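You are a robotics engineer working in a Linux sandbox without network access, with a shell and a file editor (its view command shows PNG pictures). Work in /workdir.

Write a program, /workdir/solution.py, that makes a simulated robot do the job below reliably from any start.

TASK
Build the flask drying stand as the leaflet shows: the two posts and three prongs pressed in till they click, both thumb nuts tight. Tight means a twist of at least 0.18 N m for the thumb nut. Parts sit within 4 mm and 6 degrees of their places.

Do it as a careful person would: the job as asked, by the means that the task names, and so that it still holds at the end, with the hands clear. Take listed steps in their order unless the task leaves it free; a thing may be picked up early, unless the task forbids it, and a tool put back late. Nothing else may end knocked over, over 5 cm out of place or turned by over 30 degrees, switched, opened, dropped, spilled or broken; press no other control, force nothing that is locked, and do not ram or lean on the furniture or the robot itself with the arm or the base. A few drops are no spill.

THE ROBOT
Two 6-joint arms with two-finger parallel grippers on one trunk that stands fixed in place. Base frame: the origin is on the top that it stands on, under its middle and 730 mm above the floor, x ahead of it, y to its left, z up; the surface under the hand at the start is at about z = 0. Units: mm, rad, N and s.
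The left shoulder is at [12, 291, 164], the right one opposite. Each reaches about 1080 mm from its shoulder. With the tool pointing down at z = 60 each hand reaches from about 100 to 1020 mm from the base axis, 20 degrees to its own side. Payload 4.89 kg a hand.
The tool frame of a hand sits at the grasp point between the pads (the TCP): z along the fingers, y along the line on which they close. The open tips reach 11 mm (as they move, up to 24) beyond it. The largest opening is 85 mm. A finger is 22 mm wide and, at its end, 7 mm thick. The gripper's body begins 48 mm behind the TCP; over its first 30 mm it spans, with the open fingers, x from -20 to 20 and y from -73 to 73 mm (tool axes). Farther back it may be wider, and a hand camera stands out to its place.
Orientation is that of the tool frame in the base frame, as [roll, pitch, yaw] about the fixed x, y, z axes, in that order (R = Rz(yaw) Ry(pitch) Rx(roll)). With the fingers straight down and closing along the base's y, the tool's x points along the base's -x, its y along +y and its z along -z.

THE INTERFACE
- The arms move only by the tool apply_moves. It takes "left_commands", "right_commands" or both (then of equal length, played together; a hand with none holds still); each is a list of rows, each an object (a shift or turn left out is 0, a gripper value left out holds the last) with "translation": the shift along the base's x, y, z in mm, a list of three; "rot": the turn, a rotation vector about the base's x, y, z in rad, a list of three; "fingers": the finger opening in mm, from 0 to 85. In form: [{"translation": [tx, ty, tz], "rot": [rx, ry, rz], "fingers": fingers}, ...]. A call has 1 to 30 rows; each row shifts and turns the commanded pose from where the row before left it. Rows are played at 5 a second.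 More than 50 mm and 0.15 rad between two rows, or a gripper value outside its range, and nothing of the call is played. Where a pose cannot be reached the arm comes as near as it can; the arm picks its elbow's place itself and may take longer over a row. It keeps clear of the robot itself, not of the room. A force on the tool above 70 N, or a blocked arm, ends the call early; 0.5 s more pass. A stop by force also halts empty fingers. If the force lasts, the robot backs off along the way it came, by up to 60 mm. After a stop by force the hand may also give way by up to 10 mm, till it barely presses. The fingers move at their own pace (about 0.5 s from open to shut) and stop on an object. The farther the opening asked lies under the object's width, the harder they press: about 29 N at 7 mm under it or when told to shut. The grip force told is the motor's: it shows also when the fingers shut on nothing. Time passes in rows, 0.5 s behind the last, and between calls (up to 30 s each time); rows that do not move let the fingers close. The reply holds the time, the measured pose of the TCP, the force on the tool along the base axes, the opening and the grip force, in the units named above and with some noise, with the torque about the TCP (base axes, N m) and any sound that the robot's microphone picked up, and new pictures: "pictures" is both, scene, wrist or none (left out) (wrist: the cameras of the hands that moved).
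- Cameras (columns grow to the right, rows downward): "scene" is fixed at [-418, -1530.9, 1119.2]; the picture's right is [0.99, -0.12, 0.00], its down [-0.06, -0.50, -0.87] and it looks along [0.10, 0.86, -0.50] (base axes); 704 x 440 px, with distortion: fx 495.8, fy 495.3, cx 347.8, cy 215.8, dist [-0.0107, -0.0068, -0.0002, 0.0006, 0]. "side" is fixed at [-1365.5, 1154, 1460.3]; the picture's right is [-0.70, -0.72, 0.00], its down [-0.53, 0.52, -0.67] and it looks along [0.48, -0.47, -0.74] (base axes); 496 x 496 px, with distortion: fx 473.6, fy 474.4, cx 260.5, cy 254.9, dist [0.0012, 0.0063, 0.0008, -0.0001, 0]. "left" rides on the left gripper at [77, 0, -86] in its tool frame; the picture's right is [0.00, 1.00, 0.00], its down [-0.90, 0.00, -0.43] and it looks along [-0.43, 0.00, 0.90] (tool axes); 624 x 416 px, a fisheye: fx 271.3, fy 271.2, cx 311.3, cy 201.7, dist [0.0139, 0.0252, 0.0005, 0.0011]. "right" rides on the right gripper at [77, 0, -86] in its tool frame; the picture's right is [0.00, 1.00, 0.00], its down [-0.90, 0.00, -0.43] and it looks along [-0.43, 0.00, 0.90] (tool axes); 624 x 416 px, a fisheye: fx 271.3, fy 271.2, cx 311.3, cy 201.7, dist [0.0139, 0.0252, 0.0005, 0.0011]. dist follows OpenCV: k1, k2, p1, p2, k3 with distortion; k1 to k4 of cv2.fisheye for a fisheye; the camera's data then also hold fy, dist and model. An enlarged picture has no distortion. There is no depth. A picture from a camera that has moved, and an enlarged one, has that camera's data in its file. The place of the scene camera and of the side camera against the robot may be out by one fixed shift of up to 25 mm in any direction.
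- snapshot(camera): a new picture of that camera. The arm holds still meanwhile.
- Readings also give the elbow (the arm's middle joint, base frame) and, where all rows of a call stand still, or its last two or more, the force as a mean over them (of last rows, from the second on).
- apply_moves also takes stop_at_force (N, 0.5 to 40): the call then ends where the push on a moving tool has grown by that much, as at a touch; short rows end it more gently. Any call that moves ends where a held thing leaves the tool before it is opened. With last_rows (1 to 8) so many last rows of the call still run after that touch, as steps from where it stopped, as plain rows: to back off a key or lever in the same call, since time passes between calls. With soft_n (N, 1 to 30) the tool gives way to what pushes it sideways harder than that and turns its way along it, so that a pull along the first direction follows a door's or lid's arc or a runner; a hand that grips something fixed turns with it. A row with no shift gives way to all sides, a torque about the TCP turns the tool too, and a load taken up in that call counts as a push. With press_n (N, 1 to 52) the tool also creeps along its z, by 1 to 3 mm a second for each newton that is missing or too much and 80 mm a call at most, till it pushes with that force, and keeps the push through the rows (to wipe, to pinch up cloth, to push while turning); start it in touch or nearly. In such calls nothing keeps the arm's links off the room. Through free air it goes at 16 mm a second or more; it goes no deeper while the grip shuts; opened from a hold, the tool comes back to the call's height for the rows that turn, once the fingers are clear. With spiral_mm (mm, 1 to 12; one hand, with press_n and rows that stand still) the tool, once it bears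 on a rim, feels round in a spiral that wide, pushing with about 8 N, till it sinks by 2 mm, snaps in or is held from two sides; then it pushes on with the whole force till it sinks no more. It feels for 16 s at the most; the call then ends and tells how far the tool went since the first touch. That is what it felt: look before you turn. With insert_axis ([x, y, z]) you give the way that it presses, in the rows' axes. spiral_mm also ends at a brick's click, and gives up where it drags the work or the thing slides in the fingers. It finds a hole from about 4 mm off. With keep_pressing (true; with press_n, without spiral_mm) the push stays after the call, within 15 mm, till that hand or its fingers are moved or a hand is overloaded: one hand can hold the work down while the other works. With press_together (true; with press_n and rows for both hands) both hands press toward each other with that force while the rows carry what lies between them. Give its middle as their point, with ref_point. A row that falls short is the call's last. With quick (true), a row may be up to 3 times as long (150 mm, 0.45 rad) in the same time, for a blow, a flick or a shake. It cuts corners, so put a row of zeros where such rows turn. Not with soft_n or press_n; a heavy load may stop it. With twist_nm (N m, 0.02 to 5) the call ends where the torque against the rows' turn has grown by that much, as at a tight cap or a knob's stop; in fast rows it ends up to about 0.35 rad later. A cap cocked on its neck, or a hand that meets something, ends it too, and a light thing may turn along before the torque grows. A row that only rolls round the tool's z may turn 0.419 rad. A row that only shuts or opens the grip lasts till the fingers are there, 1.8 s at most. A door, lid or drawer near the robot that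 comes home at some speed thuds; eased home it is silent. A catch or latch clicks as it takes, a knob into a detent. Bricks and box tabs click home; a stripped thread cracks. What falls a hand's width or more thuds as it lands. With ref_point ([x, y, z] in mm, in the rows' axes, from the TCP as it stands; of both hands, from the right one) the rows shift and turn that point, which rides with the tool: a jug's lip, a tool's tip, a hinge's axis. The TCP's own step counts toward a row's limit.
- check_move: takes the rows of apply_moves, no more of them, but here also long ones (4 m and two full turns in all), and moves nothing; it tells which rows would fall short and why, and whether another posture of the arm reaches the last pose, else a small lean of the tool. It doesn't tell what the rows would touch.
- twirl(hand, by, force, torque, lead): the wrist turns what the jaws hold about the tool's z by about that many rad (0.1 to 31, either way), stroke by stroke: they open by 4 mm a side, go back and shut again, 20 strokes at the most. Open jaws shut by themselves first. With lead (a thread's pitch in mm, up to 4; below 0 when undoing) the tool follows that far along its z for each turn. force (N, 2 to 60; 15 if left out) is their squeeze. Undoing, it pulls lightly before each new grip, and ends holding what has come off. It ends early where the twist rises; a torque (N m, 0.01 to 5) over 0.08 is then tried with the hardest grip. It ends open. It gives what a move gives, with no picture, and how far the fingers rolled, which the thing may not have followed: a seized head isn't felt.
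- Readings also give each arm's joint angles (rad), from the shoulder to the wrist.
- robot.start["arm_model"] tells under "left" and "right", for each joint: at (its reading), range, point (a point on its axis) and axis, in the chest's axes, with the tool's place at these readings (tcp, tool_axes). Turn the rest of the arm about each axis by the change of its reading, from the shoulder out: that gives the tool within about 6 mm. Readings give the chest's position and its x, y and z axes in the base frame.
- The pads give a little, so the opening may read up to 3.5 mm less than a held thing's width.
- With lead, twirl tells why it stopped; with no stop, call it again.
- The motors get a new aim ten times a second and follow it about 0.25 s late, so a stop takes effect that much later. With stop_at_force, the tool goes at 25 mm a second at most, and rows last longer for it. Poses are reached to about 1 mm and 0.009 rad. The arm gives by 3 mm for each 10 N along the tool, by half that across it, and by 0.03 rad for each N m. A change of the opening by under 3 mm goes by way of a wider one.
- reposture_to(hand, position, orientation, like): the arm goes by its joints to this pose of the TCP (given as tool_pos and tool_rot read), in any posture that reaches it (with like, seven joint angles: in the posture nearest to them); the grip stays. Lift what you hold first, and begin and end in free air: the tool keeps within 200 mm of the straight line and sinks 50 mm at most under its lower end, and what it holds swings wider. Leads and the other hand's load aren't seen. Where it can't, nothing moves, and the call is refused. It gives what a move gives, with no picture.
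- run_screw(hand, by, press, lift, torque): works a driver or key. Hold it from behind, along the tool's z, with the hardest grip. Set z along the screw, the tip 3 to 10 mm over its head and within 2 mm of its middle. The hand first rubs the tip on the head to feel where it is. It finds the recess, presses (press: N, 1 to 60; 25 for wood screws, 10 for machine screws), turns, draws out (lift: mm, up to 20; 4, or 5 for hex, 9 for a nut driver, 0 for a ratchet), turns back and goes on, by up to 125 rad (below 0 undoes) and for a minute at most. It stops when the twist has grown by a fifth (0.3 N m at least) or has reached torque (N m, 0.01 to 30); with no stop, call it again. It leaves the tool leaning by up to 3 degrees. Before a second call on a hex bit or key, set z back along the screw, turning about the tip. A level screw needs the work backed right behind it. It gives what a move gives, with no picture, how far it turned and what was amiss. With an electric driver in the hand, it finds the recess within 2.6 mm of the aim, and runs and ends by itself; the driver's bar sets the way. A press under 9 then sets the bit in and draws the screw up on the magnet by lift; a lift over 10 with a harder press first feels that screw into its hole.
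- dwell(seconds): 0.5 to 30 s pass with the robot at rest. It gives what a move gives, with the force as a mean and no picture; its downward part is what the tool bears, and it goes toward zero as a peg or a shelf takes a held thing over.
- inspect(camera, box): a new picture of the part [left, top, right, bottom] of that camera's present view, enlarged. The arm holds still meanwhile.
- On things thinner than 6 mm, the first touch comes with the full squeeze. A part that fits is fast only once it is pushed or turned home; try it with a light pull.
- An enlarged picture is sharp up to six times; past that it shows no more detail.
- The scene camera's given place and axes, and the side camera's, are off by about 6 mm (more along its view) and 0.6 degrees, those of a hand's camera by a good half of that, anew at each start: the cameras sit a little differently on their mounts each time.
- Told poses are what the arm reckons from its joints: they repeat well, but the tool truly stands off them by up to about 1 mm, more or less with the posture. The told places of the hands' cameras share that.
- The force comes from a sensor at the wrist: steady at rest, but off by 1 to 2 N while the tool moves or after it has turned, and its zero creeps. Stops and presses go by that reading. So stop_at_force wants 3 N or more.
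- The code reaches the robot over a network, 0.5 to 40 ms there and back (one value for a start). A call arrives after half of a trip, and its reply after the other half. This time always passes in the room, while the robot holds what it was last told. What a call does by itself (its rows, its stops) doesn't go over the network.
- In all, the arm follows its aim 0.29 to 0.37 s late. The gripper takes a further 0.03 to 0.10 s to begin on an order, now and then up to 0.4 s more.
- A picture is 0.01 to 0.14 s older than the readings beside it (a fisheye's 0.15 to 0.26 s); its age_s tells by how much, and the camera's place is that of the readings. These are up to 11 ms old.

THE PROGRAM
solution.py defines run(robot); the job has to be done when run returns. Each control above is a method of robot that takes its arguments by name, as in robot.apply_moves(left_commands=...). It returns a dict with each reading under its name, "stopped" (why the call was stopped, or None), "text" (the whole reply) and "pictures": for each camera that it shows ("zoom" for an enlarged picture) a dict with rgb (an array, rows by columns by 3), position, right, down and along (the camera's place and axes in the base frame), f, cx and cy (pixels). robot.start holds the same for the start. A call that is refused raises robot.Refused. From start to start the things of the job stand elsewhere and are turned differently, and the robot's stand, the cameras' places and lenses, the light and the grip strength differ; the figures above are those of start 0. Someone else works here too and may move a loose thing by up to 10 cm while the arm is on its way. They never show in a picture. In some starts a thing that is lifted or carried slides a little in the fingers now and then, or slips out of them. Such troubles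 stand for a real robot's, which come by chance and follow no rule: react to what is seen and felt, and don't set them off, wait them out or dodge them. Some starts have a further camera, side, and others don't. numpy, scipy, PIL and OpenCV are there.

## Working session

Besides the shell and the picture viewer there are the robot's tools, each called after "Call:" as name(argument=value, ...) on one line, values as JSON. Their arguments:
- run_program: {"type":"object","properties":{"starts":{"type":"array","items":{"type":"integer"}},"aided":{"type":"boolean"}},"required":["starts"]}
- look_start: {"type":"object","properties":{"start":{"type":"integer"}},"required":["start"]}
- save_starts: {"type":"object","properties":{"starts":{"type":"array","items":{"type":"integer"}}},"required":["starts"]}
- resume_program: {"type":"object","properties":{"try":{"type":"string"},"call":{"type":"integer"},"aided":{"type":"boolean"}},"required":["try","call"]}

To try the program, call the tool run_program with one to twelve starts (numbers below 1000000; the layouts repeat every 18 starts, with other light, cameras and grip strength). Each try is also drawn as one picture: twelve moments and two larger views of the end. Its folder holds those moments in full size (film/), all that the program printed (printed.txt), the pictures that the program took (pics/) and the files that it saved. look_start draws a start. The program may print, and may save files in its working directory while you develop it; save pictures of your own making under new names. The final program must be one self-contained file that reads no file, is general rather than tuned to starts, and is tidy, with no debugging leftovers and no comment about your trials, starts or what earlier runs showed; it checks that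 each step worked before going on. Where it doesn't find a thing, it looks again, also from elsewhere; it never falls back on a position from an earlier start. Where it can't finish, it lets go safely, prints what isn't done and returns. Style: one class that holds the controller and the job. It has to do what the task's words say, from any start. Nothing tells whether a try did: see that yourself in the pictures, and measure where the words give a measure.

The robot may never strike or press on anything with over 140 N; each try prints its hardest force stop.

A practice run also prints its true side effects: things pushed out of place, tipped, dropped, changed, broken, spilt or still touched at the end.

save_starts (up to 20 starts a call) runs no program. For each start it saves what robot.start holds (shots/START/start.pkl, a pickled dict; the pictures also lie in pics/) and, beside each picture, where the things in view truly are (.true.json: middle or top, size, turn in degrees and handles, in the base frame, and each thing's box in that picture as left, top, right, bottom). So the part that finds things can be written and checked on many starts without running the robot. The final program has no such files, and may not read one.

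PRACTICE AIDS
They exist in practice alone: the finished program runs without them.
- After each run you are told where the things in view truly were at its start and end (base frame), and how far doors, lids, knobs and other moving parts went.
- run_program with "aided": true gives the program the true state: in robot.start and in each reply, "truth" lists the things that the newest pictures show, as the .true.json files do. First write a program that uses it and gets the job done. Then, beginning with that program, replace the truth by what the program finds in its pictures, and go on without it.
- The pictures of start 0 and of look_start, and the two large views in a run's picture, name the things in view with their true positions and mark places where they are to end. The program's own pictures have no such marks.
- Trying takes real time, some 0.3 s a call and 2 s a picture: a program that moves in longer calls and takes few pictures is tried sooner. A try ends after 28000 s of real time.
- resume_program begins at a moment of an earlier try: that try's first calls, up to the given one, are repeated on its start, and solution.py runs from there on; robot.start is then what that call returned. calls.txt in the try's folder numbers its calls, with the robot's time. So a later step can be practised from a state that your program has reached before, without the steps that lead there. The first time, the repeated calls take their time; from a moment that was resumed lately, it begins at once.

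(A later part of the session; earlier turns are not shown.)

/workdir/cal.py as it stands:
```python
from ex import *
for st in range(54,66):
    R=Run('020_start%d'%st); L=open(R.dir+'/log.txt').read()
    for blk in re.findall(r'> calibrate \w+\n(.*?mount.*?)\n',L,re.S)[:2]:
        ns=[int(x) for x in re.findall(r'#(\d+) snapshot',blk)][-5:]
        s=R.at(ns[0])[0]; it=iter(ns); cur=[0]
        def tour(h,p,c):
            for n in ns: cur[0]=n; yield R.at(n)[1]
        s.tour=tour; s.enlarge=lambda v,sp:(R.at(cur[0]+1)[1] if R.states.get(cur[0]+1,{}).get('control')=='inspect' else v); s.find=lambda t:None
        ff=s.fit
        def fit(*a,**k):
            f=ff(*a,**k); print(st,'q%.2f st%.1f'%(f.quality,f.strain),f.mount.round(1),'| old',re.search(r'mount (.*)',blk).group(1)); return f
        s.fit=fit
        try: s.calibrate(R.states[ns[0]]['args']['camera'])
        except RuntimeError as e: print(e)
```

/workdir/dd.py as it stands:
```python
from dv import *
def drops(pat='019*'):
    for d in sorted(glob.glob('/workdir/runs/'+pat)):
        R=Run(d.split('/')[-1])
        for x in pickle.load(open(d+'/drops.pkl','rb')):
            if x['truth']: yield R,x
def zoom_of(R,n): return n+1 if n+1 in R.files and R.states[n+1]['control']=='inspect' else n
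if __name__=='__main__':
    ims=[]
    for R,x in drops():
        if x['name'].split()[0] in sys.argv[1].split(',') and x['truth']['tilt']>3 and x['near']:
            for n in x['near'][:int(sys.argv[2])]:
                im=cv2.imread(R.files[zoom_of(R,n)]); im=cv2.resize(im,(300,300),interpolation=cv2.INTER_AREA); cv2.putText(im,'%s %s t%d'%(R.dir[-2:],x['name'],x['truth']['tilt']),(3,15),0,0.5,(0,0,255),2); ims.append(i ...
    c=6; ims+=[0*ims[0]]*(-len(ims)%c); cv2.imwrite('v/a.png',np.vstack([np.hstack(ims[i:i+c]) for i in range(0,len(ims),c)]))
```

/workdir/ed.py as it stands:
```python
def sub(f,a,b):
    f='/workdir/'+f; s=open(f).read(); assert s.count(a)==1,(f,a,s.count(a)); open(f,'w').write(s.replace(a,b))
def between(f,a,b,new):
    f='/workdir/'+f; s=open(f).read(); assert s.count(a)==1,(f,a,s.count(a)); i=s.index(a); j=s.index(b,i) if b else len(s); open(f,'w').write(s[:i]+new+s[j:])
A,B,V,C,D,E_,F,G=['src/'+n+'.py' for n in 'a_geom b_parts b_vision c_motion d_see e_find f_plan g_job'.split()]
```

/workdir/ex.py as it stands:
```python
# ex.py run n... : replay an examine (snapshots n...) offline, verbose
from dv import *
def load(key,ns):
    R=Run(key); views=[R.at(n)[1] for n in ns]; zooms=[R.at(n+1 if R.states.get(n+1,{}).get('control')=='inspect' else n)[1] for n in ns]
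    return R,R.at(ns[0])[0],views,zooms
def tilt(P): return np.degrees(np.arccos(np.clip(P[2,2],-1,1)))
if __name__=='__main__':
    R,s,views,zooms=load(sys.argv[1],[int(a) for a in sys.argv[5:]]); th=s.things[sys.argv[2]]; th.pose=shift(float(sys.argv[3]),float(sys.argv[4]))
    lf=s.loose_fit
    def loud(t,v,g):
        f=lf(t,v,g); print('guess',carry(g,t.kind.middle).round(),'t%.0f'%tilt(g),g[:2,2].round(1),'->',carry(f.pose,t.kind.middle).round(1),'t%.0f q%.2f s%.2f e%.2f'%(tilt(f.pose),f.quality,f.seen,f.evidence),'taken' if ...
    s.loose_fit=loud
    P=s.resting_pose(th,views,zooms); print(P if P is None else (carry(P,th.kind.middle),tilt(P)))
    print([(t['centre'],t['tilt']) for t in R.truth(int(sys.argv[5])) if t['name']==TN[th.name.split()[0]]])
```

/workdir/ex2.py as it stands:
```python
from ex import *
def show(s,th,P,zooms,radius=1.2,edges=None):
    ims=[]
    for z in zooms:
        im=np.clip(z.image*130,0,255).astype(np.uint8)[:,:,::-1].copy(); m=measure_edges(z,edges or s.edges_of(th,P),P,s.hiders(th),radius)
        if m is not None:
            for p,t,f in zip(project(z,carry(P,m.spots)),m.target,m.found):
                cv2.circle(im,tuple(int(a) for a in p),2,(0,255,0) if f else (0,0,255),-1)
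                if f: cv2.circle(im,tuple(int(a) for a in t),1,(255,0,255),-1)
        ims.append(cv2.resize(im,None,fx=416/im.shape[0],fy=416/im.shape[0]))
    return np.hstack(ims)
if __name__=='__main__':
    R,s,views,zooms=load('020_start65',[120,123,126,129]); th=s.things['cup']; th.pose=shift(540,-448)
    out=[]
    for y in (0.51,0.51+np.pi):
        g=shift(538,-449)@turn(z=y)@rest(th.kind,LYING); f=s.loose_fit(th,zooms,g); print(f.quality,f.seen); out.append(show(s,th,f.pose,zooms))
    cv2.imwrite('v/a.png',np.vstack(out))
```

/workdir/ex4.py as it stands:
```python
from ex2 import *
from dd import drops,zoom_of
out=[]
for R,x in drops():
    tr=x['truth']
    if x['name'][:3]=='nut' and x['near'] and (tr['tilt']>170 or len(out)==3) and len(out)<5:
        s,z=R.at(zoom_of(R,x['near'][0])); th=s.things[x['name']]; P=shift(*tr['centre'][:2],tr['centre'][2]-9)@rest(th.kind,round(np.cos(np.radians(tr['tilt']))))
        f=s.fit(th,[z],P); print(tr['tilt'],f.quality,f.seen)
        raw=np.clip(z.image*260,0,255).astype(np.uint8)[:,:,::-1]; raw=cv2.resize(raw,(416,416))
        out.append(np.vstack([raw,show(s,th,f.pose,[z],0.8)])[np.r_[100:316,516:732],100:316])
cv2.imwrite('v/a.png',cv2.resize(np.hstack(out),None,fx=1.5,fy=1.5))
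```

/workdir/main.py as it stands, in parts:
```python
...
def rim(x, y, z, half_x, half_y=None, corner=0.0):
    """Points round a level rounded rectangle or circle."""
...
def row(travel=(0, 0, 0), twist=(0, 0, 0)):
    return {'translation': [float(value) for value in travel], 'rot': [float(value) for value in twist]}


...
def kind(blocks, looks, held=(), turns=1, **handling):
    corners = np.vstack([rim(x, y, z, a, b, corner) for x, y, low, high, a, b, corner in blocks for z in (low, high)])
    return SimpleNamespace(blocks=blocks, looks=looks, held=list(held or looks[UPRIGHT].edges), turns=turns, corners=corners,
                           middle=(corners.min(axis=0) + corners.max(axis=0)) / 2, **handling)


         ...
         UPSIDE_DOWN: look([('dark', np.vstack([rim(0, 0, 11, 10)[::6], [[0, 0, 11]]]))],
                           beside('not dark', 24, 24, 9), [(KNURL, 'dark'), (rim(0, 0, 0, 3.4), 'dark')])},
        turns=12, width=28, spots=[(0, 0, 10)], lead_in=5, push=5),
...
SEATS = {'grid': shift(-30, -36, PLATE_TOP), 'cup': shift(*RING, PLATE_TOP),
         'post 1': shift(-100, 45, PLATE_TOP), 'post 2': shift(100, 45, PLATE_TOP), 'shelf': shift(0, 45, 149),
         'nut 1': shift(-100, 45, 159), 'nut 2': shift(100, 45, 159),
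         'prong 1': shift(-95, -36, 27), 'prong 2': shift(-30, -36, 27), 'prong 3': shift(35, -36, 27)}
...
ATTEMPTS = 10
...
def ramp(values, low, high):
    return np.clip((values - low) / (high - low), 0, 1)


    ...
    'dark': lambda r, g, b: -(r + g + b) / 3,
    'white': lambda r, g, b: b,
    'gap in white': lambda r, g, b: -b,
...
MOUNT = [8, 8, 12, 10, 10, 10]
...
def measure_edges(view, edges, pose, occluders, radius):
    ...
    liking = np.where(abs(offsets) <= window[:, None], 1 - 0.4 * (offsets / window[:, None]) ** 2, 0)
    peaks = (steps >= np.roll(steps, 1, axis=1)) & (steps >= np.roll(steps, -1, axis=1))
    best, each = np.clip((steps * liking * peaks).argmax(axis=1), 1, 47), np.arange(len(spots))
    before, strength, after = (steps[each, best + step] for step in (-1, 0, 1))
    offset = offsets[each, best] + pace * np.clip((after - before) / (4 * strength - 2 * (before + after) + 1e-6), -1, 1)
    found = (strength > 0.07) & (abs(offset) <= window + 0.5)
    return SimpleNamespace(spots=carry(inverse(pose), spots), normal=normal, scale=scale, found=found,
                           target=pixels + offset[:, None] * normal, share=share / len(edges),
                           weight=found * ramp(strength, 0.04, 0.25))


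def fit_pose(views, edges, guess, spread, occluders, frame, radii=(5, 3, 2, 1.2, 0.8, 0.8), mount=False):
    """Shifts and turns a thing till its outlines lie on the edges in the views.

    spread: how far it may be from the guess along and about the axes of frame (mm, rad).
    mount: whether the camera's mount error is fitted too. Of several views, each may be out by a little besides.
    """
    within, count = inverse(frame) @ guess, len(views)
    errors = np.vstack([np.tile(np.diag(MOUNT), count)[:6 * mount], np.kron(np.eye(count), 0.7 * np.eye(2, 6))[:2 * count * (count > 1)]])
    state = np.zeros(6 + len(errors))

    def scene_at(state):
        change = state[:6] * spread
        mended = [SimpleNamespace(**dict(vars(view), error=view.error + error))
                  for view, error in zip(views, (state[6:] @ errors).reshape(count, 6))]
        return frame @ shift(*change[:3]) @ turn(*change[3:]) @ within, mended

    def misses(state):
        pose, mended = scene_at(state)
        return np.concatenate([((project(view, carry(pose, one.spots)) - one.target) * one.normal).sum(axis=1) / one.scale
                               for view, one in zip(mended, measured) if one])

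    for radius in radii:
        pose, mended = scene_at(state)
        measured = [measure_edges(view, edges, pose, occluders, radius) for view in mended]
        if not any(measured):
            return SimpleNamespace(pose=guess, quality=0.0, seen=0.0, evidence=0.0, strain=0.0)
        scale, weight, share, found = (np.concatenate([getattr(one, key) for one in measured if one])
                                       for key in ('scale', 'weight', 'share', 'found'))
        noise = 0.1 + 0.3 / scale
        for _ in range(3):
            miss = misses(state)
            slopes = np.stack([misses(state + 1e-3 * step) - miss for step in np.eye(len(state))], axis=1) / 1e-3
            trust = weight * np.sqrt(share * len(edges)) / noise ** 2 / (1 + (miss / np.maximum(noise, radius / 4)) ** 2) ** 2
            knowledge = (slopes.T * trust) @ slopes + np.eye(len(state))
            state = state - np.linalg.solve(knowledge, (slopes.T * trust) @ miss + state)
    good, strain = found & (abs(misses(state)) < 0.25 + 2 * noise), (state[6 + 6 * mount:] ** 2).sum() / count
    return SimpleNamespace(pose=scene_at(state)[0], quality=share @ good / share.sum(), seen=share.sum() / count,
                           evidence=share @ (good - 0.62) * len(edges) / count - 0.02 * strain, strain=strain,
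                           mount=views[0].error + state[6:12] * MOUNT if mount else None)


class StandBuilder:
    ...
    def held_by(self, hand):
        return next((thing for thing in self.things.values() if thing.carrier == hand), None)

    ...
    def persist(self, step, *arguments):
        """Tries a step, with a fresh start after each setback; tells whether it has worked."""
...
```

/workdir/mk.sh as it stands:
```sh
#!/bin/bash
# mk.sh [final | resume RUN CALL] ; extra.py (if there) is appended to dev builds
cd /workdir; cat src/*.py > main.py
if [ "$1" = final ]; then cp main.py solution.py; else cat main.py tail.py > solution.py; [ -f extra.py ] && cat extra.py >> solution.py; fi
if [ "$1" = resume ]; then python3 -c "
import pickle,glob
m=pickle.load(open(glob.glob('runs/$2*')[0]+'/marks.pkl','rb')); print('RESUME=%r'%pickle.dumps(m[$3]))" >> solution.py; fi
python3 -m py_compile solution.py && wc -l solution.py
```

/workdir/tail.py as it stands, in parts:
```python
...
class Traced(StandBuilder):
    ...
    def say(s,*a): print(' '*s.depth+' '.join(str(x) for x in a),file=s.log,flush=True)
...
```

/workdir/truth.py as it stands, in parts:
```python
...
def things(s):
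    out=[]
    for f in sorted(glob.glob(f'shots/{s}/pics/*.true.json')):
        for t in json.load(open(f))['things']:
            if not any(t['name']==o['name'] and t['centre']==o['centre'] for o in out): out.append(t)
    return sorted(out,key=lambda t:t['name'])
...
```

View /workdir/v/a.png

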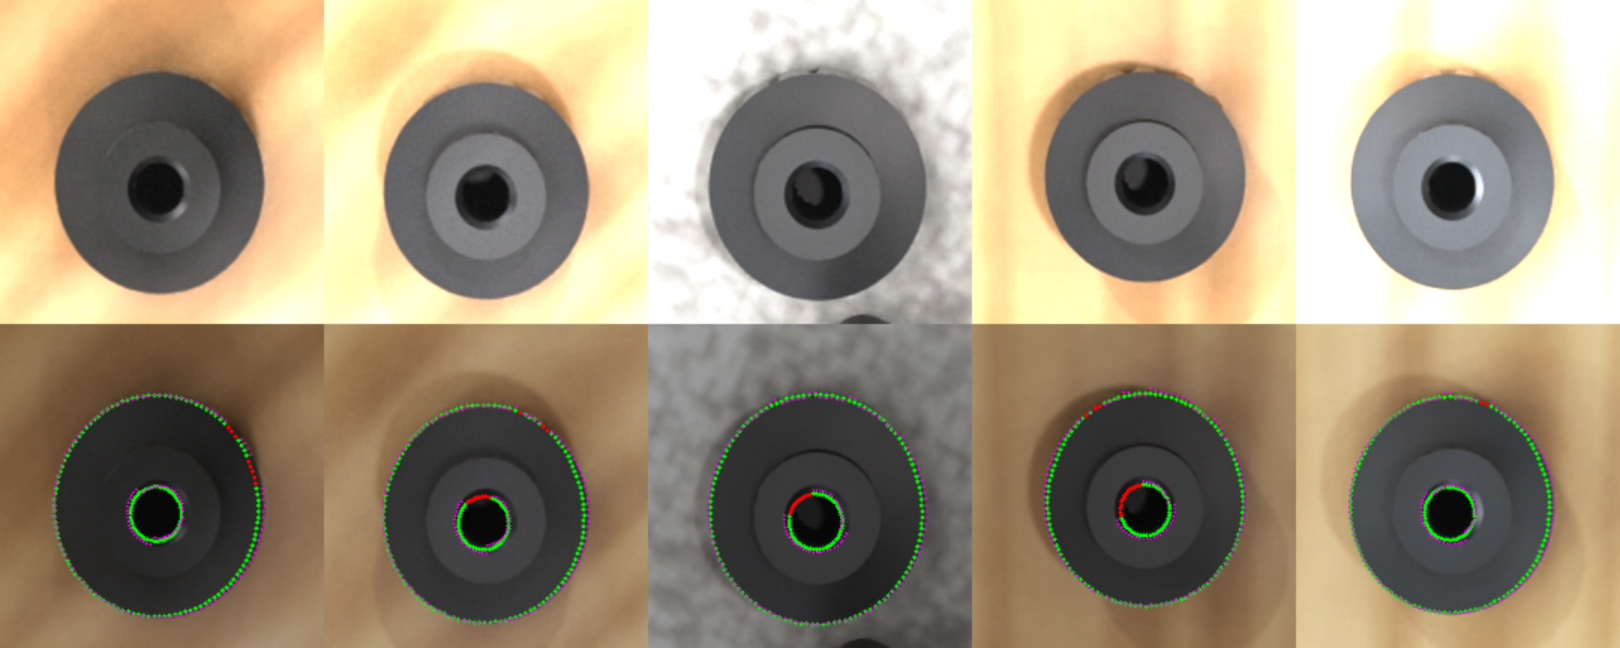

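```bash
cd /workdir && python3 - <<'E'
from ed import *
sub(V,"    'white': lambda","    'hole': lambda r, g, b: -np.log(r + g + b) / 4,\n    'white': lambda")
sub(B,"(rim(0, 0, 0, 3.4), 'dark')","(rim(0, 0, 0, 3.4), 'hole')")
E
python3 ex4.py; python3 d5.py nut | cut -c1-100 | grep -E "t180|t0 z9"
cat > extra.py <<'E'


# ======== deliberate drops within a job
class Dropper(Traced):
    armed=None; count={}
    def grasp(s,hand,thing,*a):
        n=s.count[thing.name]=s.count.get(thing.name,0)+1
        s.armed=s.rng.uniform(*WINDOW) if n==1 and s.rng.uniform()<CHANCE[thing.name.split()[0]] else None
        return super().grasp(hand,thing,*a)
    def align(s,hand,*a):
        if s.held_by(hand): s.armed=None
        return super().align(hand,*a)
    def call(s,control,**k):
        if control=='apply_moves':
            hand='left' if 'left_commands' in k else 'right'; rows=k[hand+'_commands']; th=s.held_by(hand)
            if th and s.armed is not None:
                n=max(0,int(s.armed/0.2))
                if n<len(rows):
                    rows=[dict(r) for r in rows[:n+4]]; rows[n]['fingers']=th.kind.width+7; s.armed=None; s.say('TEST DROP',th.name,'row',n)
                    super().call(control,**{hand+'_commands':rows+[row()]})
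                    r=dict(super().call(control,**{hand+'_commands':[{'fingers':0}]*2})); r['stopped']='test drop'; return r
                s.armed-=0.2*len(rows)+0.5
        return super().call(control,**k)
    def tighten(s,hand,nut): pass
    def push_home(s,thing): return True if thing.name[:3]=='nut' else super().push_home(thing)
    def sits(s,thing,view): return True if thing.name[:3]=='nut' and s.flag else super().sits(thing,view)
    def let_go(s,*a): s.flag=a[1].carrier=='base'; return super().let_go(*a)
    def lose(s,t): s.flag=False; return super().lose(t)
    def build(s):
        global print,ATTEMPTS
        s.rng=np.random.default_rng(int(abs(s.readings['left_tool_pos'][0])*1000)); pr=print; print=lambda *a:s.say('PRINT',*a); ATTEMPTS=7; out=[]; s.flag=False
        s.persist(s.look_round)
        for name in SEATS:
            need={'shelf':['post 1','post 2'],'nut':['shelf']}.get(name.split()[0],[])
            if all(s.things[x].done for x in need):
                n=s.n; ok=s.persist(s.install,s.things[name]); out.append('%s:%s%d'%(name.replace(' ',''),'' if ok else 'FAIL',s.n-n))
                if not ok:
                    s.persist(s.stand_back)
                    if not s.things[name].found: s.things[name].pose=s.things[name].carrier=None
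        pr(' '.join(out))
WINDOW=(1.5,5.5); CHANCE=dict(grid=0.3,shelf=0.3,cup=0.8,post=0.8,nut=0.7,prong=0.7)
Traced=Dropper
E
./mk.sh
```

```text
180 0.8875000000000001 1.0
180 0.7450680272108844 1.0
180 0.7773584905660378 1.0
180 0.7624999999999997 1.0
180 0.8554421768707484 1.0
37 nut 1 true t180 z9 | glimpse 4 1 4 1.2s | d [0.9 0.  6.2] t179 3.2s BAD
37 nut 2 true t0 z9 | glimpse 2 5 4 1.2s | d [ 0.9 -0.5  5. ] t0 3.1s BAD
39 nut 1 true t0 z9 | glimpse 1 2 2 1.2s | d [0.1 1.4 4.5] t0 3.5s BAD
39 nut 2 true t180 z9 | glimpse 1 2 3 1.1s | d [0.4 0.7 5.4] t179 3.1s BAD
40 nut 1 true t0 z9 | glimpse 2 3 4 1.1s | d [ 0.2 -0.6  0. ] t0 3.4s
41 nut 2 true t0 z9 | glimpse 2 5 3 1.1s | d [-0.6 -0.3  4.8] t0 3.1s BAD
42 nut 1 true t180 z33 | glimpse 2 3 1 1.2s | d [ 0.3 -0.3  5.7] t180 3.3s BAD
42 nut 2 true t180 z9 | glimpse 5 3 5 1.1s | d [-0.6 -0.9  0.3] t0 3.2s BAD
43 nut 1 true t180 z9 | glimpse 5 5 4 1.2s | d [ 1.2 -0.4  4.8] t180 3.3s BAD
45 nut 1 true t180 z9 | glimpse 5 4 4 1.2s | d [ 0.9 -0.5  0.5] t0 3.4s BAD
45 nut 2 true t0 z9 | glimpse 593 5 4 1.2s | d [0.7 0.2 0. ] t0 3.1s
1841 solution.py
```

```bash
cd /workdir && python3 - <<'E'
from ed import *
sub(V,"""    mount: whether the camera's mount error is fitted too. Of several views, each may be out by a little besides.
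""","""    mount: whether the camera's mount error is fitted too.
    Of several views each may be out by a little, and the outlines a little too wide, so that depth comes from parallax.
""")
sub(V,"""    errors = np.vstack([np.tile(np.diag(MOUNT), count)[:6 * mount], np.kron(np.eye(count), 0.7 * np.eye(2, 6))[:2 * count * (count > 1)]])
    state = np.zeros(6 + len(errors))
""","""    errors = np.tile(np.diag(MOUNT), count)[:6 * mount]
    if count > 1:
        errors = np.vstack([errors, np.kron(np.eye(count), 0.7 * np.eye(2, 6)), np.zeros(6 * count)])
    state = np.zeros(6 + len(errors))
""")
sub(V,"for view, one in zip(mended, measured) if one])\n","for view, one in zip(mended, measured) if one]) + 0.2 * state[-1] * (count > 1)\n")
sub(V,"evidence=share @ (good - 0.62) * len(edges) / count - 0.02 * strain, strain=strain,","evidence=share @ (good / 2 + found / 2 - 0.6) * len(edges) / count - 0.02 * strain, strain=strain,")
E
python3 d5.py nut | cut -c1-100 | grep -E "t180|t0 z9"; python3 ex.py 020_start65 cup 540 -448 120 123 126 129 | grep -E "t90 q|^\(|^\["|cut -c1-100 | head -2; python3 cal.py | cut -c1-60 | head -6; ./mk.sh
```

```text
37 nut 1 true t180 z9 | glimpse 4 1 4 1.3s | d [0.9 0.  8.2] t180 3.6s BAD
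37 nut 2 true t0 z9 | glimpse 2 5 4 1.2s | d [ 0.9 -0.5  0.1] t0 3.2s
39 nut 1 true t0 z9 | glimpse 1 2 2 1.2s | d [0.  1.4 0.1] t0 3.7s
39 nut 2 true t180 z9 | glimpse 1 2 3 1.1s | d [0.4 0.7 5.3] t179 3.0s BAD
40 nut 1 true t0 z9 | glimpse 2 3 4 1.1s | d [ 0.1 -0.5 -0. ] t0 3.6s
41 nut 2 true t0 z9 | glimpse 2 5 3 1.1s | d [-0.6 -0.2  0.1] t0 3.2s
42 nut 1 true t180 z33 | glimpse 2 3 1 1.2s | d [ 0.3 -0.3  6.4] t180 3.3s BAD
42 nut 2 true t180 z9 | glimpse 5 3 5 1.2s | d [-0.5 -0.9  0.2] t180 3.3s
43 nut 1 true t180 z9 | glimpse 5 5 4 1.2s | d [ 1.2 -0.4 -0. ] t0 3.4s BAD
45 nut 1 true t180 z9 | glimpse 5 4 4 1.2s | d [ 0.9 -0.5  0.1] t0 3.5s BAD
45 nut 2 true t0 z9 | glimpse 593 5 4 1.1s | d [0.7 0.2 0.1] t0 3.0s
guess [ 538. -449.   24.] t90 [0.9 0.5] -> [ 538.3 -449.1   24.3] t90 q0.91 s0.44 e0.24 
guess [ 536. -450.   35.] t110 [-0.8 -0.5] -> [ 538.5 -449.    24.5] t90 q0.81 s0.57 e0.21 
54 q0.95 st0.1 [ 3.3  1.2 -1.3  3.6 -6.   0.6] | old [ 2.99 
54 q0.96 st0.0 [ 1.  -1.5  2.6 -6.9  0.6  0.5] | old [ 0.8  
55 q0.96 st0.1 [-6.  -1.8  0.2 -0.  -7.3  0.2] | old [-7.   
55 q0.97 st0.0 [-6.2 -1.9 -0.  -0.1 -6.7 -0.4] | old [-4.84 
56 q0.94 st0.0 [  0.1  -2.5 -10.   -3.3   2.    0.3] | old [
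56 q0.94 st0.0 [-4.6 -0.3  6.8 -5.1 -4.2  0.3] | old [-4.63 
1844 solution.py
```

```bash
cd /workdir && python3 - <<'E'
from ed import *
sub(V,"(good / 2 + found / 2 - 0.6)","(good - chance)")
sub(V,"""        scale, weight, share, found = (np.concatenate([getattr(one, key) for one in measured if one])
                                       for key in ('scale', 'weight', 'share', 'found'))""","""        scale, weight, share, found, chance = (np.concatenate([getattr(one, key) for one in measured if one])
                                               for key in ('scale', 'weight', 'share', 'found', 'chance'))""")
sub(V,"weight=found * ramp(strength, 0.04, 0.25))","weight=found * ramp(strength, 0.04, 0.25),\n                           chance=np.array([0.15 if cue == 'hole' else 0.62 for _, cue in edges])[group])")
E
python3 d5.py nut | cut -c1-100 | grep -E "t180|t0 z9"; ./mk.sh
```

```text
37 nut 1 true t180 z9 | glimpse 4 1 4 1.1s | d [0.9 0.  8.2] t180 3.4s BAD
37 nut 2 true t0 z9 | glimpse 2 5 4 1.1s | d [ 0.9 -0.5  0.1] t0 3.3s
39 nut 1 true t0 z9 | glimpse 1 2 2 1.2s | d [0.  1.4 0.1] t0 3.7s
39 nut 2 true t180 z9 | glimpse 1 2 3 1.1s | d [0.4 0.7 5.3] t179 3.1s BAD
40 nut 1 true t0 z9 | glimpse 2 3 4 1.1s | d [ 0.1 -0.5 -0. ] t0 3.7s
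41 nut 2 true t0 z9 | glimpse 2 5 3 1.1s | d [-0.6 -0.2  0.1] t0 3.2s
42 nut 1 true t180 z33 | glimpse 2 3 1 1.2s | d [ 0.3 -0.3  6.4] t180 3.3s BAD
42 nut 2 true t180 z9 | glimpse 5 3 5 1.1s | d [-0.5 -0.9  0.2] t180 3.2s
43 nut 1 true t180 z9 | glimpse 5 5 4 1.2s | d [ 1.7 -0.6 12.7] t179 3.3s BAD
45 nut 1 true t180 z9 | glimpse 5 4 4 1.1s | d [ 0.9 -0.3  9.1] t180 3.3s BAD
45 nut 2 true t0 z9 | glimpse 593 5 4 1.0s | d [0.7 0.2 0.1] t0 3.0s
1845 solution.py
```

Call:
run_program(starts=[66,67,68,69,70,71,72,73,74,75,76,77], aided=true)

```text
start 66: the program crashed; ended at 2 s after 1 calls; force stops 0; side effects: none; picture: runs/021_start66/film.png
truly, at the start (base frame, mm): drying stand base middle [213.0, 85.0, 26.0], turned -89.0 degrees; draining grid middle [-58.0, 257.0, 5.0], turned 126.0 degrees; slotted shelf middle [262.0, 364.0, 5.0], turned -60.0 degrees; brush cup middle [-30.0, -294.0, 35.0], turned -8.0 degrees; flask prong middle [295.0, -192.0, 70.0], turned -101.0 degrees; flask prong middle [285.0, -241.0, 70.0], turned -101.0 degrees; flask prong middle [276.0, -290.0, 70.0], turned -101.0 degrees; square post middle [314.0, -94.0, 78.0], turned -101.0 degrees; thumb nut middle [161.0, -288.0, 9.0], turned 23.0 degrees; square post middle [304.0, -143.0, 78.0], turned -101.0 degrees; thumb nut middle [93.0, 85.0, 9.0], turned -168.0 degrees; drying stand leaflet middle [503.0, 144.0, 133.0], turned -89.0 degrees; bud vase middle [530.0, -380.0, 75.0], turned -90.0 degrees; peg holder middle [295.0, -192.0, 9.0], turned -101.0 degrees
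truly, at the end (base frame, mm): drying stand base middle [213.0, 85.0, 26.0], turned -89.0 degrees; draining grid middle [-58.0, 257.0, 5.0], turned 126.0 degrees; slotted shelf middle [262.0, 364.0, 5.0], turned -60.0 degrees; brush cup middle [-30.0, -294.0, 35.0], turned -8.0 degrees; flask prong middle [295.0, -192.0, 70.0], turned -101.0 degrees; flask prong middle [285.0, -241.0, 70.0], turned -101.0 degrees; flask prong middle [276.0, -290.0, 70.0], turned -101.0 degrees; square post middle [314.0, -94.0, 78.0], turned -101.0 degrees; thumb nut middle [161.0, -288.0, 9.0], turned 23.0 degrees; square post middle [304.0, -143.0, 78.0], turned -101.0 degrees; thumb nut middle [93.0, 85.0, 9.0], turned -168.0 degrees; bud vase middle [530.0, -380.0, 75.0], turned -90.0 degrees; drying stand leaflet middle [503.0, 144.0, 133.0], turned -89.0 degrees; peg holder middle [295.0, -192.0, 9.0], turned -101.0 degrees
^^^^^^^^^^^^^^^^^^^^^^^^^^^^^^^^^^^^^^^^^^^^^^^^^^^^^^^^
  File "solution.py", line 896, in move
    return self.play(hand, straight(self.tool(hand), pose)[1:], **options)
           ~~~~~~~~~^^^^^^^^^^^^^^^^^^^^^^^^^^^^^^^^^^^^^^^^^^^^^^^^^^^^^^
  File "solution.py", line 888, in play
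    stopped = self.call('apply_moves', **{hand + '_commands': rows[first:first + 30]}, **options)['stopped']
              ~~~~~~~~~^^^^^^^^^^^^^^^^^^^^^^^^^^^^^^^^^^^^^^^^^^^^^^^^^^^^^^^^^^^^^^^^^^^^^^^^^^
  File "solution.py", line 1826, in call
    return super().call(control,**k)
           ~~~~~~~~~~~~^^^^^^^^^^^^^
  File "solution.py", line 1760, in call
    s.say('#%d'%s.n,'t%.0f'%r['t'],control if control!='apply_moves' else 'mv%d'%len(rows),h[0],o or '',r[h+'_tool_pos'],'F',r[h+'_ft_force'],'Tz',r[h+'_wrist_torque'][2],'g',r[h+'_finger_gap'],('STOP '+r['stopped'][:110]) if r['stopped'] else '',('HEARD '+r['heard']) if r.get('heard') else '',*[l[:150] for l in r['text'].split('\n') if 'since the first touch' in l])
    ~~~~~^^^^^^^^^^^^^^^^^^^^^^^^^^^^^^^^^^^^^^^^^^^^^^^^^^^^^^^^^^^^^^^^^^^^^^^^^^^^^^^^^^^^^^^^^^^^^^^^^^^^^^^^^^^^^^^^^^^^^^^^^^^^^^^^^^^^^^^^^^^^^^^^^^^^^^^^^^^^^^^^^^^^^^^^^^^^^^^^^^^^^^^^^^^^^^^^^^^^^^^^^^^^^^^^^^^^^^^^^^^^^^^^^^^^^^^^^^^^^^^^^^^^^^^^^^^^^^^^^^^^^^^^^^^^^^^^^^^^^^^^^^^^^^^^^^^^^^^^^^^^^^^^^^^^^^^^^^^^^^^^^^^^^^^^^^^^^^^^^^^^^^^^^^^^^^^^^^^^^^^^
  File "solution.py", line 1744, in say
    def say(s,*a): print(' '*s.depth+' '.join(str(x) for x in a),file=s.log,flush=True)
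                   ~~~~~^^^^^^^^^^^^^^^^^^^^^^^^^^^^^^^^^^^^^^^^^^^^^^^^^^^^^^^^^^^^^^^
TypeError: Dropper.build.<locals>.<lambda>() got an unexpected keyword argument 'file'

During handling of the above exception, another exception occurred:

Traceback (most recent call last):
  File "solution.py", line 1802, in run
    except Exception: s.say(traceback.format_exc()); print(traceback.format_exc()[-600:])
                      ~~~~~^^^^^^^^^^^^^^^^^^^^^^^^
  File "solution.py", line 1744, in say
    def say(s,*a): print(' '*s.depth+' '.join(str(x) for x in a),file=s.log,flush=True)
                   ~~~~~^^^^^^^^^^^^^^^^^^^^^^^^^^^^^^^^^^^^^^^^^^^^^^^^^^^^^^^^^^^^^^^
TypeError: Dropper.build.<locals>.<lambda>() got an unexpected keyword argument 'file'

start 67: the program crashed; ended at 1 s after 1 calls; force stops 0; side effects: none; picture: runs/021_start67/film.png
truly, at the start (base frame, mm): drying stand base middle [386.0, 80.0, 26.0], turned -116.0 degrees; draining grid middle [146.0, 205.0, 5.0], turned -52.0 degrees; slotted shelf middle [459.0, 363.0, 5.0], turned -89.0 degrees; brush cup middle [507.0, -125.0, 35.0], turned 13.0 degrees; flask prong middle [413.0, -240.0, 70.0], turned -92.0 degrees; flask prong middle [411.0, -290.0, 70.0], turned -92.0 degrees; flask prong middle [409.0, -340.0, 70.0], turned -92.0 degrees; square post middle [416.0, -140.0, 78.0], turned -92.0 degrees; thumb nut middle [323.0, -372.0, 9.0], turned -14.0 degrees; square post middle [415.0, -190.0, 78.0], turned -92.0 degrees; thumb nut middle [222.0, -93.0, 9.0], turned -156.0 degrees; drying stand leaflet middle [653.0, 109.0, 133.0], turned -90.0 degrees; bud vase middle [680.0, -430.0, 75.0], turned -90.0 degrees; peg holder middle [413.0, -240.0,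 9.0], turned -92.0 degrees
truly, at the end (base frame, mm): drying stand base middle [386.0, 80.0, 26.0], turned -116.0 degrees; draining grid middle [146.0, 205.0, 5.0], turned -52.0 degrees; slotted shelf middle [459.0, 363.0, 5.0], turned -89.0 degrees; brush cup middle [507.0, -125.0, 35.0], turned 13.0 degrees; flask prong middle [413.0, -240.0, 70.0], turned -92.0 degrees; flask prong middle [411.0, -290.0, 70.0], turned -92.0 degrees; flask prong middle [409.0, -340.0, 70.0], turned -92.0 degrees; square post middle [416.0, -140.0, 78.0], turned -92.0 degrees; thumb nut middle [323.0, -372.0, 9.0], turned -14.0 degrees; square post middle [415.0, -190.0, 78.0], turned -92.0 degrees; thumb nut middle [222.0, -93.0, 9.0], turned -156.0 degrees; bud vase middle [680.0, -430.0, 75.0], turned -90.0 degrees; peg holder middle [413.0, -240.0, 9.0], turned -92.0 degrees; drying stand leaflet middle [653.0, 109.0, 133.0], turned -90.0 degrees
^^^^^^^^^^^^^^^^^^^^^^^^^^^^^^^^^^^^^^^^^^^^^^^^^^^^^^^^
  File "solution.py", line 896, in move
    return self.play(hand, straight(self.tool(hand), pose)[1:], **options)
           ~~~~~~~~~^^^^^^^^^^^^^^^^^^^^^^^^^^^^^^^^^^^^^^^^^^^^^^^^^^^^^^
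  File "solution.py", line 888, in play
    stopped = self.call('apply_moves', **{hand + '_commands': rows[first:first + 30]}, **options)['stopped']
              ~~~~~~~~~^^^^^^^^^^^^^^^^^^^^^^^^^^^^^^^^^^^^^^^^^^^^^^^^^^^^^^^^^^^^^^^^^^^^^^^^^^
  File "solution.py", line 1826, in call
    return super().call(control,**k)
           ~~~~~~~~~~~~^^^^^^^^^^^^^
  File "solution.py", line 1760, in call
    s.say('#%d'%s.n,'t%.0f'%r['t'],control if control!='apply_moves' else 'mv%d'%len(rows),h[0],o or '',r[h+'_tool_pos'],'F',r[h+'_ft_force'],'Tz',r[h+'_wrist_torque'][2],'g',r[h+'_finger_gap'],('STOP '+r['stopped'][:110]) if r['stopped'] else '',('HEARD '+r['heard']) if r.get('heard') else '',*[l[:150] for l in r['text'].split('\n') if 'since the first touch' in l])
    ~~~~~^^^^^^^^^^^^^^^^^^^^^^^^^^^^^^^^^^^^^^^^^^^^^^^^^^^^^^^^^^^^^^^^^^^^^^^^^^^^^^^^^^^^^^^^^^^^^^^^^^^^^^^^^^^^^^^^^^^^^^^^^^^^^^^^^^^^^^^^^^^^^^^^^^^^^^^^^^^^^^^^^^^^^^^^^^^^^^^^^^^^^^^^^^^^^^^^^^^^^^^^^^^^^^^^^^^^^^^^^^^^^^^^^^^^^^^^^^^^^^^^^^^^^^^^^^^^^^^^^^^^^^^^^^^^^^^^^^^^^^^^^^^^^^^^^^^^^^^^^^^^^^^^^^^^^^^^^^^^^^^^^^^^^^^^^^^^^^^^^^^^^^^^^^^^^^^^^^^^^^^^
  File "solution.py", line 1744, in say
    def say(s,*a): print(' '*s.depth+' '.join(str(x) for x in a),file=s.log,flush=True)
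                   ~~~~~^^^^^^^^^^^^^^^^^^^^^^^^^^^^^^^^^^^^^^^^^^^^^^^^^^^^^^^^^^^^^^^
TypeError: Dropper.build.<locals>.<lambda>() got an unexpected keyword argument 'file'

During handling of the above exception, another exception occurred:

Traceback (most recent call last):
  File "solution.py", line 1802, in run
    except Exception: s.say(traceback.format_exc()); print(traceback.format_exc()[-600:])
                      ~~~~~^^^^^^^^^^^^^^^^^^^^^^^^
  File "solution.py", line 1744, in say
    def say(s,*a): print(' '*s.depth+' '.join(str(x) for x in a),file=s.log,flush=True)
                   ~~~~~^^^^^^^^^^^^^^^^^^^^^^^^^^^^^^^^^^^^^^^^^^^^^^^^^^^^^^^^^^^^^^^
TypeError: Dropper.build.<locals>.<lambda>() got an unexpected keyword argument 'file'

start 68: the program crashed; ended at 1 s after 1 calls; force stops 0; side effects: none; picture: runs/021_start68/film.png
truly, at the start (base frame, mm): drying stand base middle [305.0, 68.0, 26.0], turned -97.0 degrees; draining grid middle [180.0, 336.0, 5.0], turned -101.0 degrees; slotted shelf middle [408.0, 386.0, 5.0], turned -90.0 degrees; brush cup middle [555.0, -180.0, 35.0], turned -169.0 degrees; flask prong middle [409.0, -270.0, 70.0], turned -95.0 degrees; flask prong middle [404.0, -319.0, 70.0], turned -95.0 degrees; flask prong middle [400.0, -369.0, 70.0], turned -95.0 degrees; square post middle [418.0, -170.0, 78.0], turned -95.0 degrees; thumb nut middle [222.0, -285.0, 9.0], turned -43.0 degrees; square post middle [413.0, -220.0, 78.0], turned -95.0 degrees; thumb nut middle [297.0, -237.0, 9.0], turned 178.0 degrees; drying stand leaflet middle [583.0, 125.0, 133.0], turned -82.0 degrees; bud vase middle [680.0, -430.0, 75.0], turned -90.0 degrees; peg holder middle [409.0, -270.0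, 9.0], turned -95.0 degrees
truly, at the end (base frame, mm): drying stand base middle [305.0, 68.0, 26.0], turned -97.0 degrees; draining grid middle [180.0, 336.0, 5.0], turned -101.0 degrees; slotted shelf middle [408.0, 386.0, 5.0], turned -90.0 degrees; brush cup middle [555.0, -180.0, 35.0], turned -169.0 degrees; flask prong middle [409.0, -270.0, 70.0], turned -95.0 degrees; flask prong middle [404.0, -319.0, 70.0], turned -95.0 degrees; flask prong middle [400.0, -369.0, 70.0], turned -95.0 degrees; square post middle [418.0, -170.0, 78.0], turned -95.0 degrees; thumb nut middle [222.0, -285.0, 9.0], turned -43.0 degrees; square post middle [413.0, -220.0, 78.0], turned -95.0 degrees; thumb nut middle [297.0, -237.0, 9.0], turned 178.0 degrees; bud vase middle [680.0, -430.0, 75.0], turned -90.0 degrees; drying stand leaflet middle [583.0, 125.0, 133.0], turned -82.0 degrees; peg holder middle [409.0, -270.0, 9.0], turned -95.0 degrees
^^^^^^^^^^^^^^^^^^^^^^^^^^^^^^^^^^^^^^^^^^^^^^^^^^^^^^^^
  File "solution.py", line 896, in move
    return self.play(hand, straight(self.tool(hand), pose)[1:], **options)
           ~~~~~~~~~^^^^^^^^^^^^^^^^^^^^^^^^^^^^^^^^^^^^^^^^^^^^^^^^^^^^^^
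  File "solution.py", line 888, in play
    stopped = self.call('apply_moves', **{hand + '_commands': rows[first:first + 30]}, **options)['stopped']
              ~~~~~~~~~^^^^^^^^^^^^^^^^^^^^^^^^^^^^^^^^^^^^^^^^^^^^^^^^^^^^^^^^^^^^^^^^^^^^^^^^^^
  File "solution.py", line 1826, in call
    return super().call(control,**k)
           ~~~~~~~~~~~~^^^^^^^^^^^^^
  File "solution.py", line 1760, in call
    s.say('#%d'%s.n,'t%.0f'%r['t'],control if control!='apply_moves' else 'mv%d'%len(rows),h[0],o or '',r[h+'_tool_pos'],'F',r[h+'_ft_force'],'Tz',r[h+'_wrist_torque'][2],'g',r[h+'_finger_gap'],('STOP '+r['stopped'][:110]) if r['stopped'] else '',('HEARD '+r['heard']) if r.get('heard') else '',*[l[:150] for l in r['text'].split('\n') if 'since the first touch' in l])
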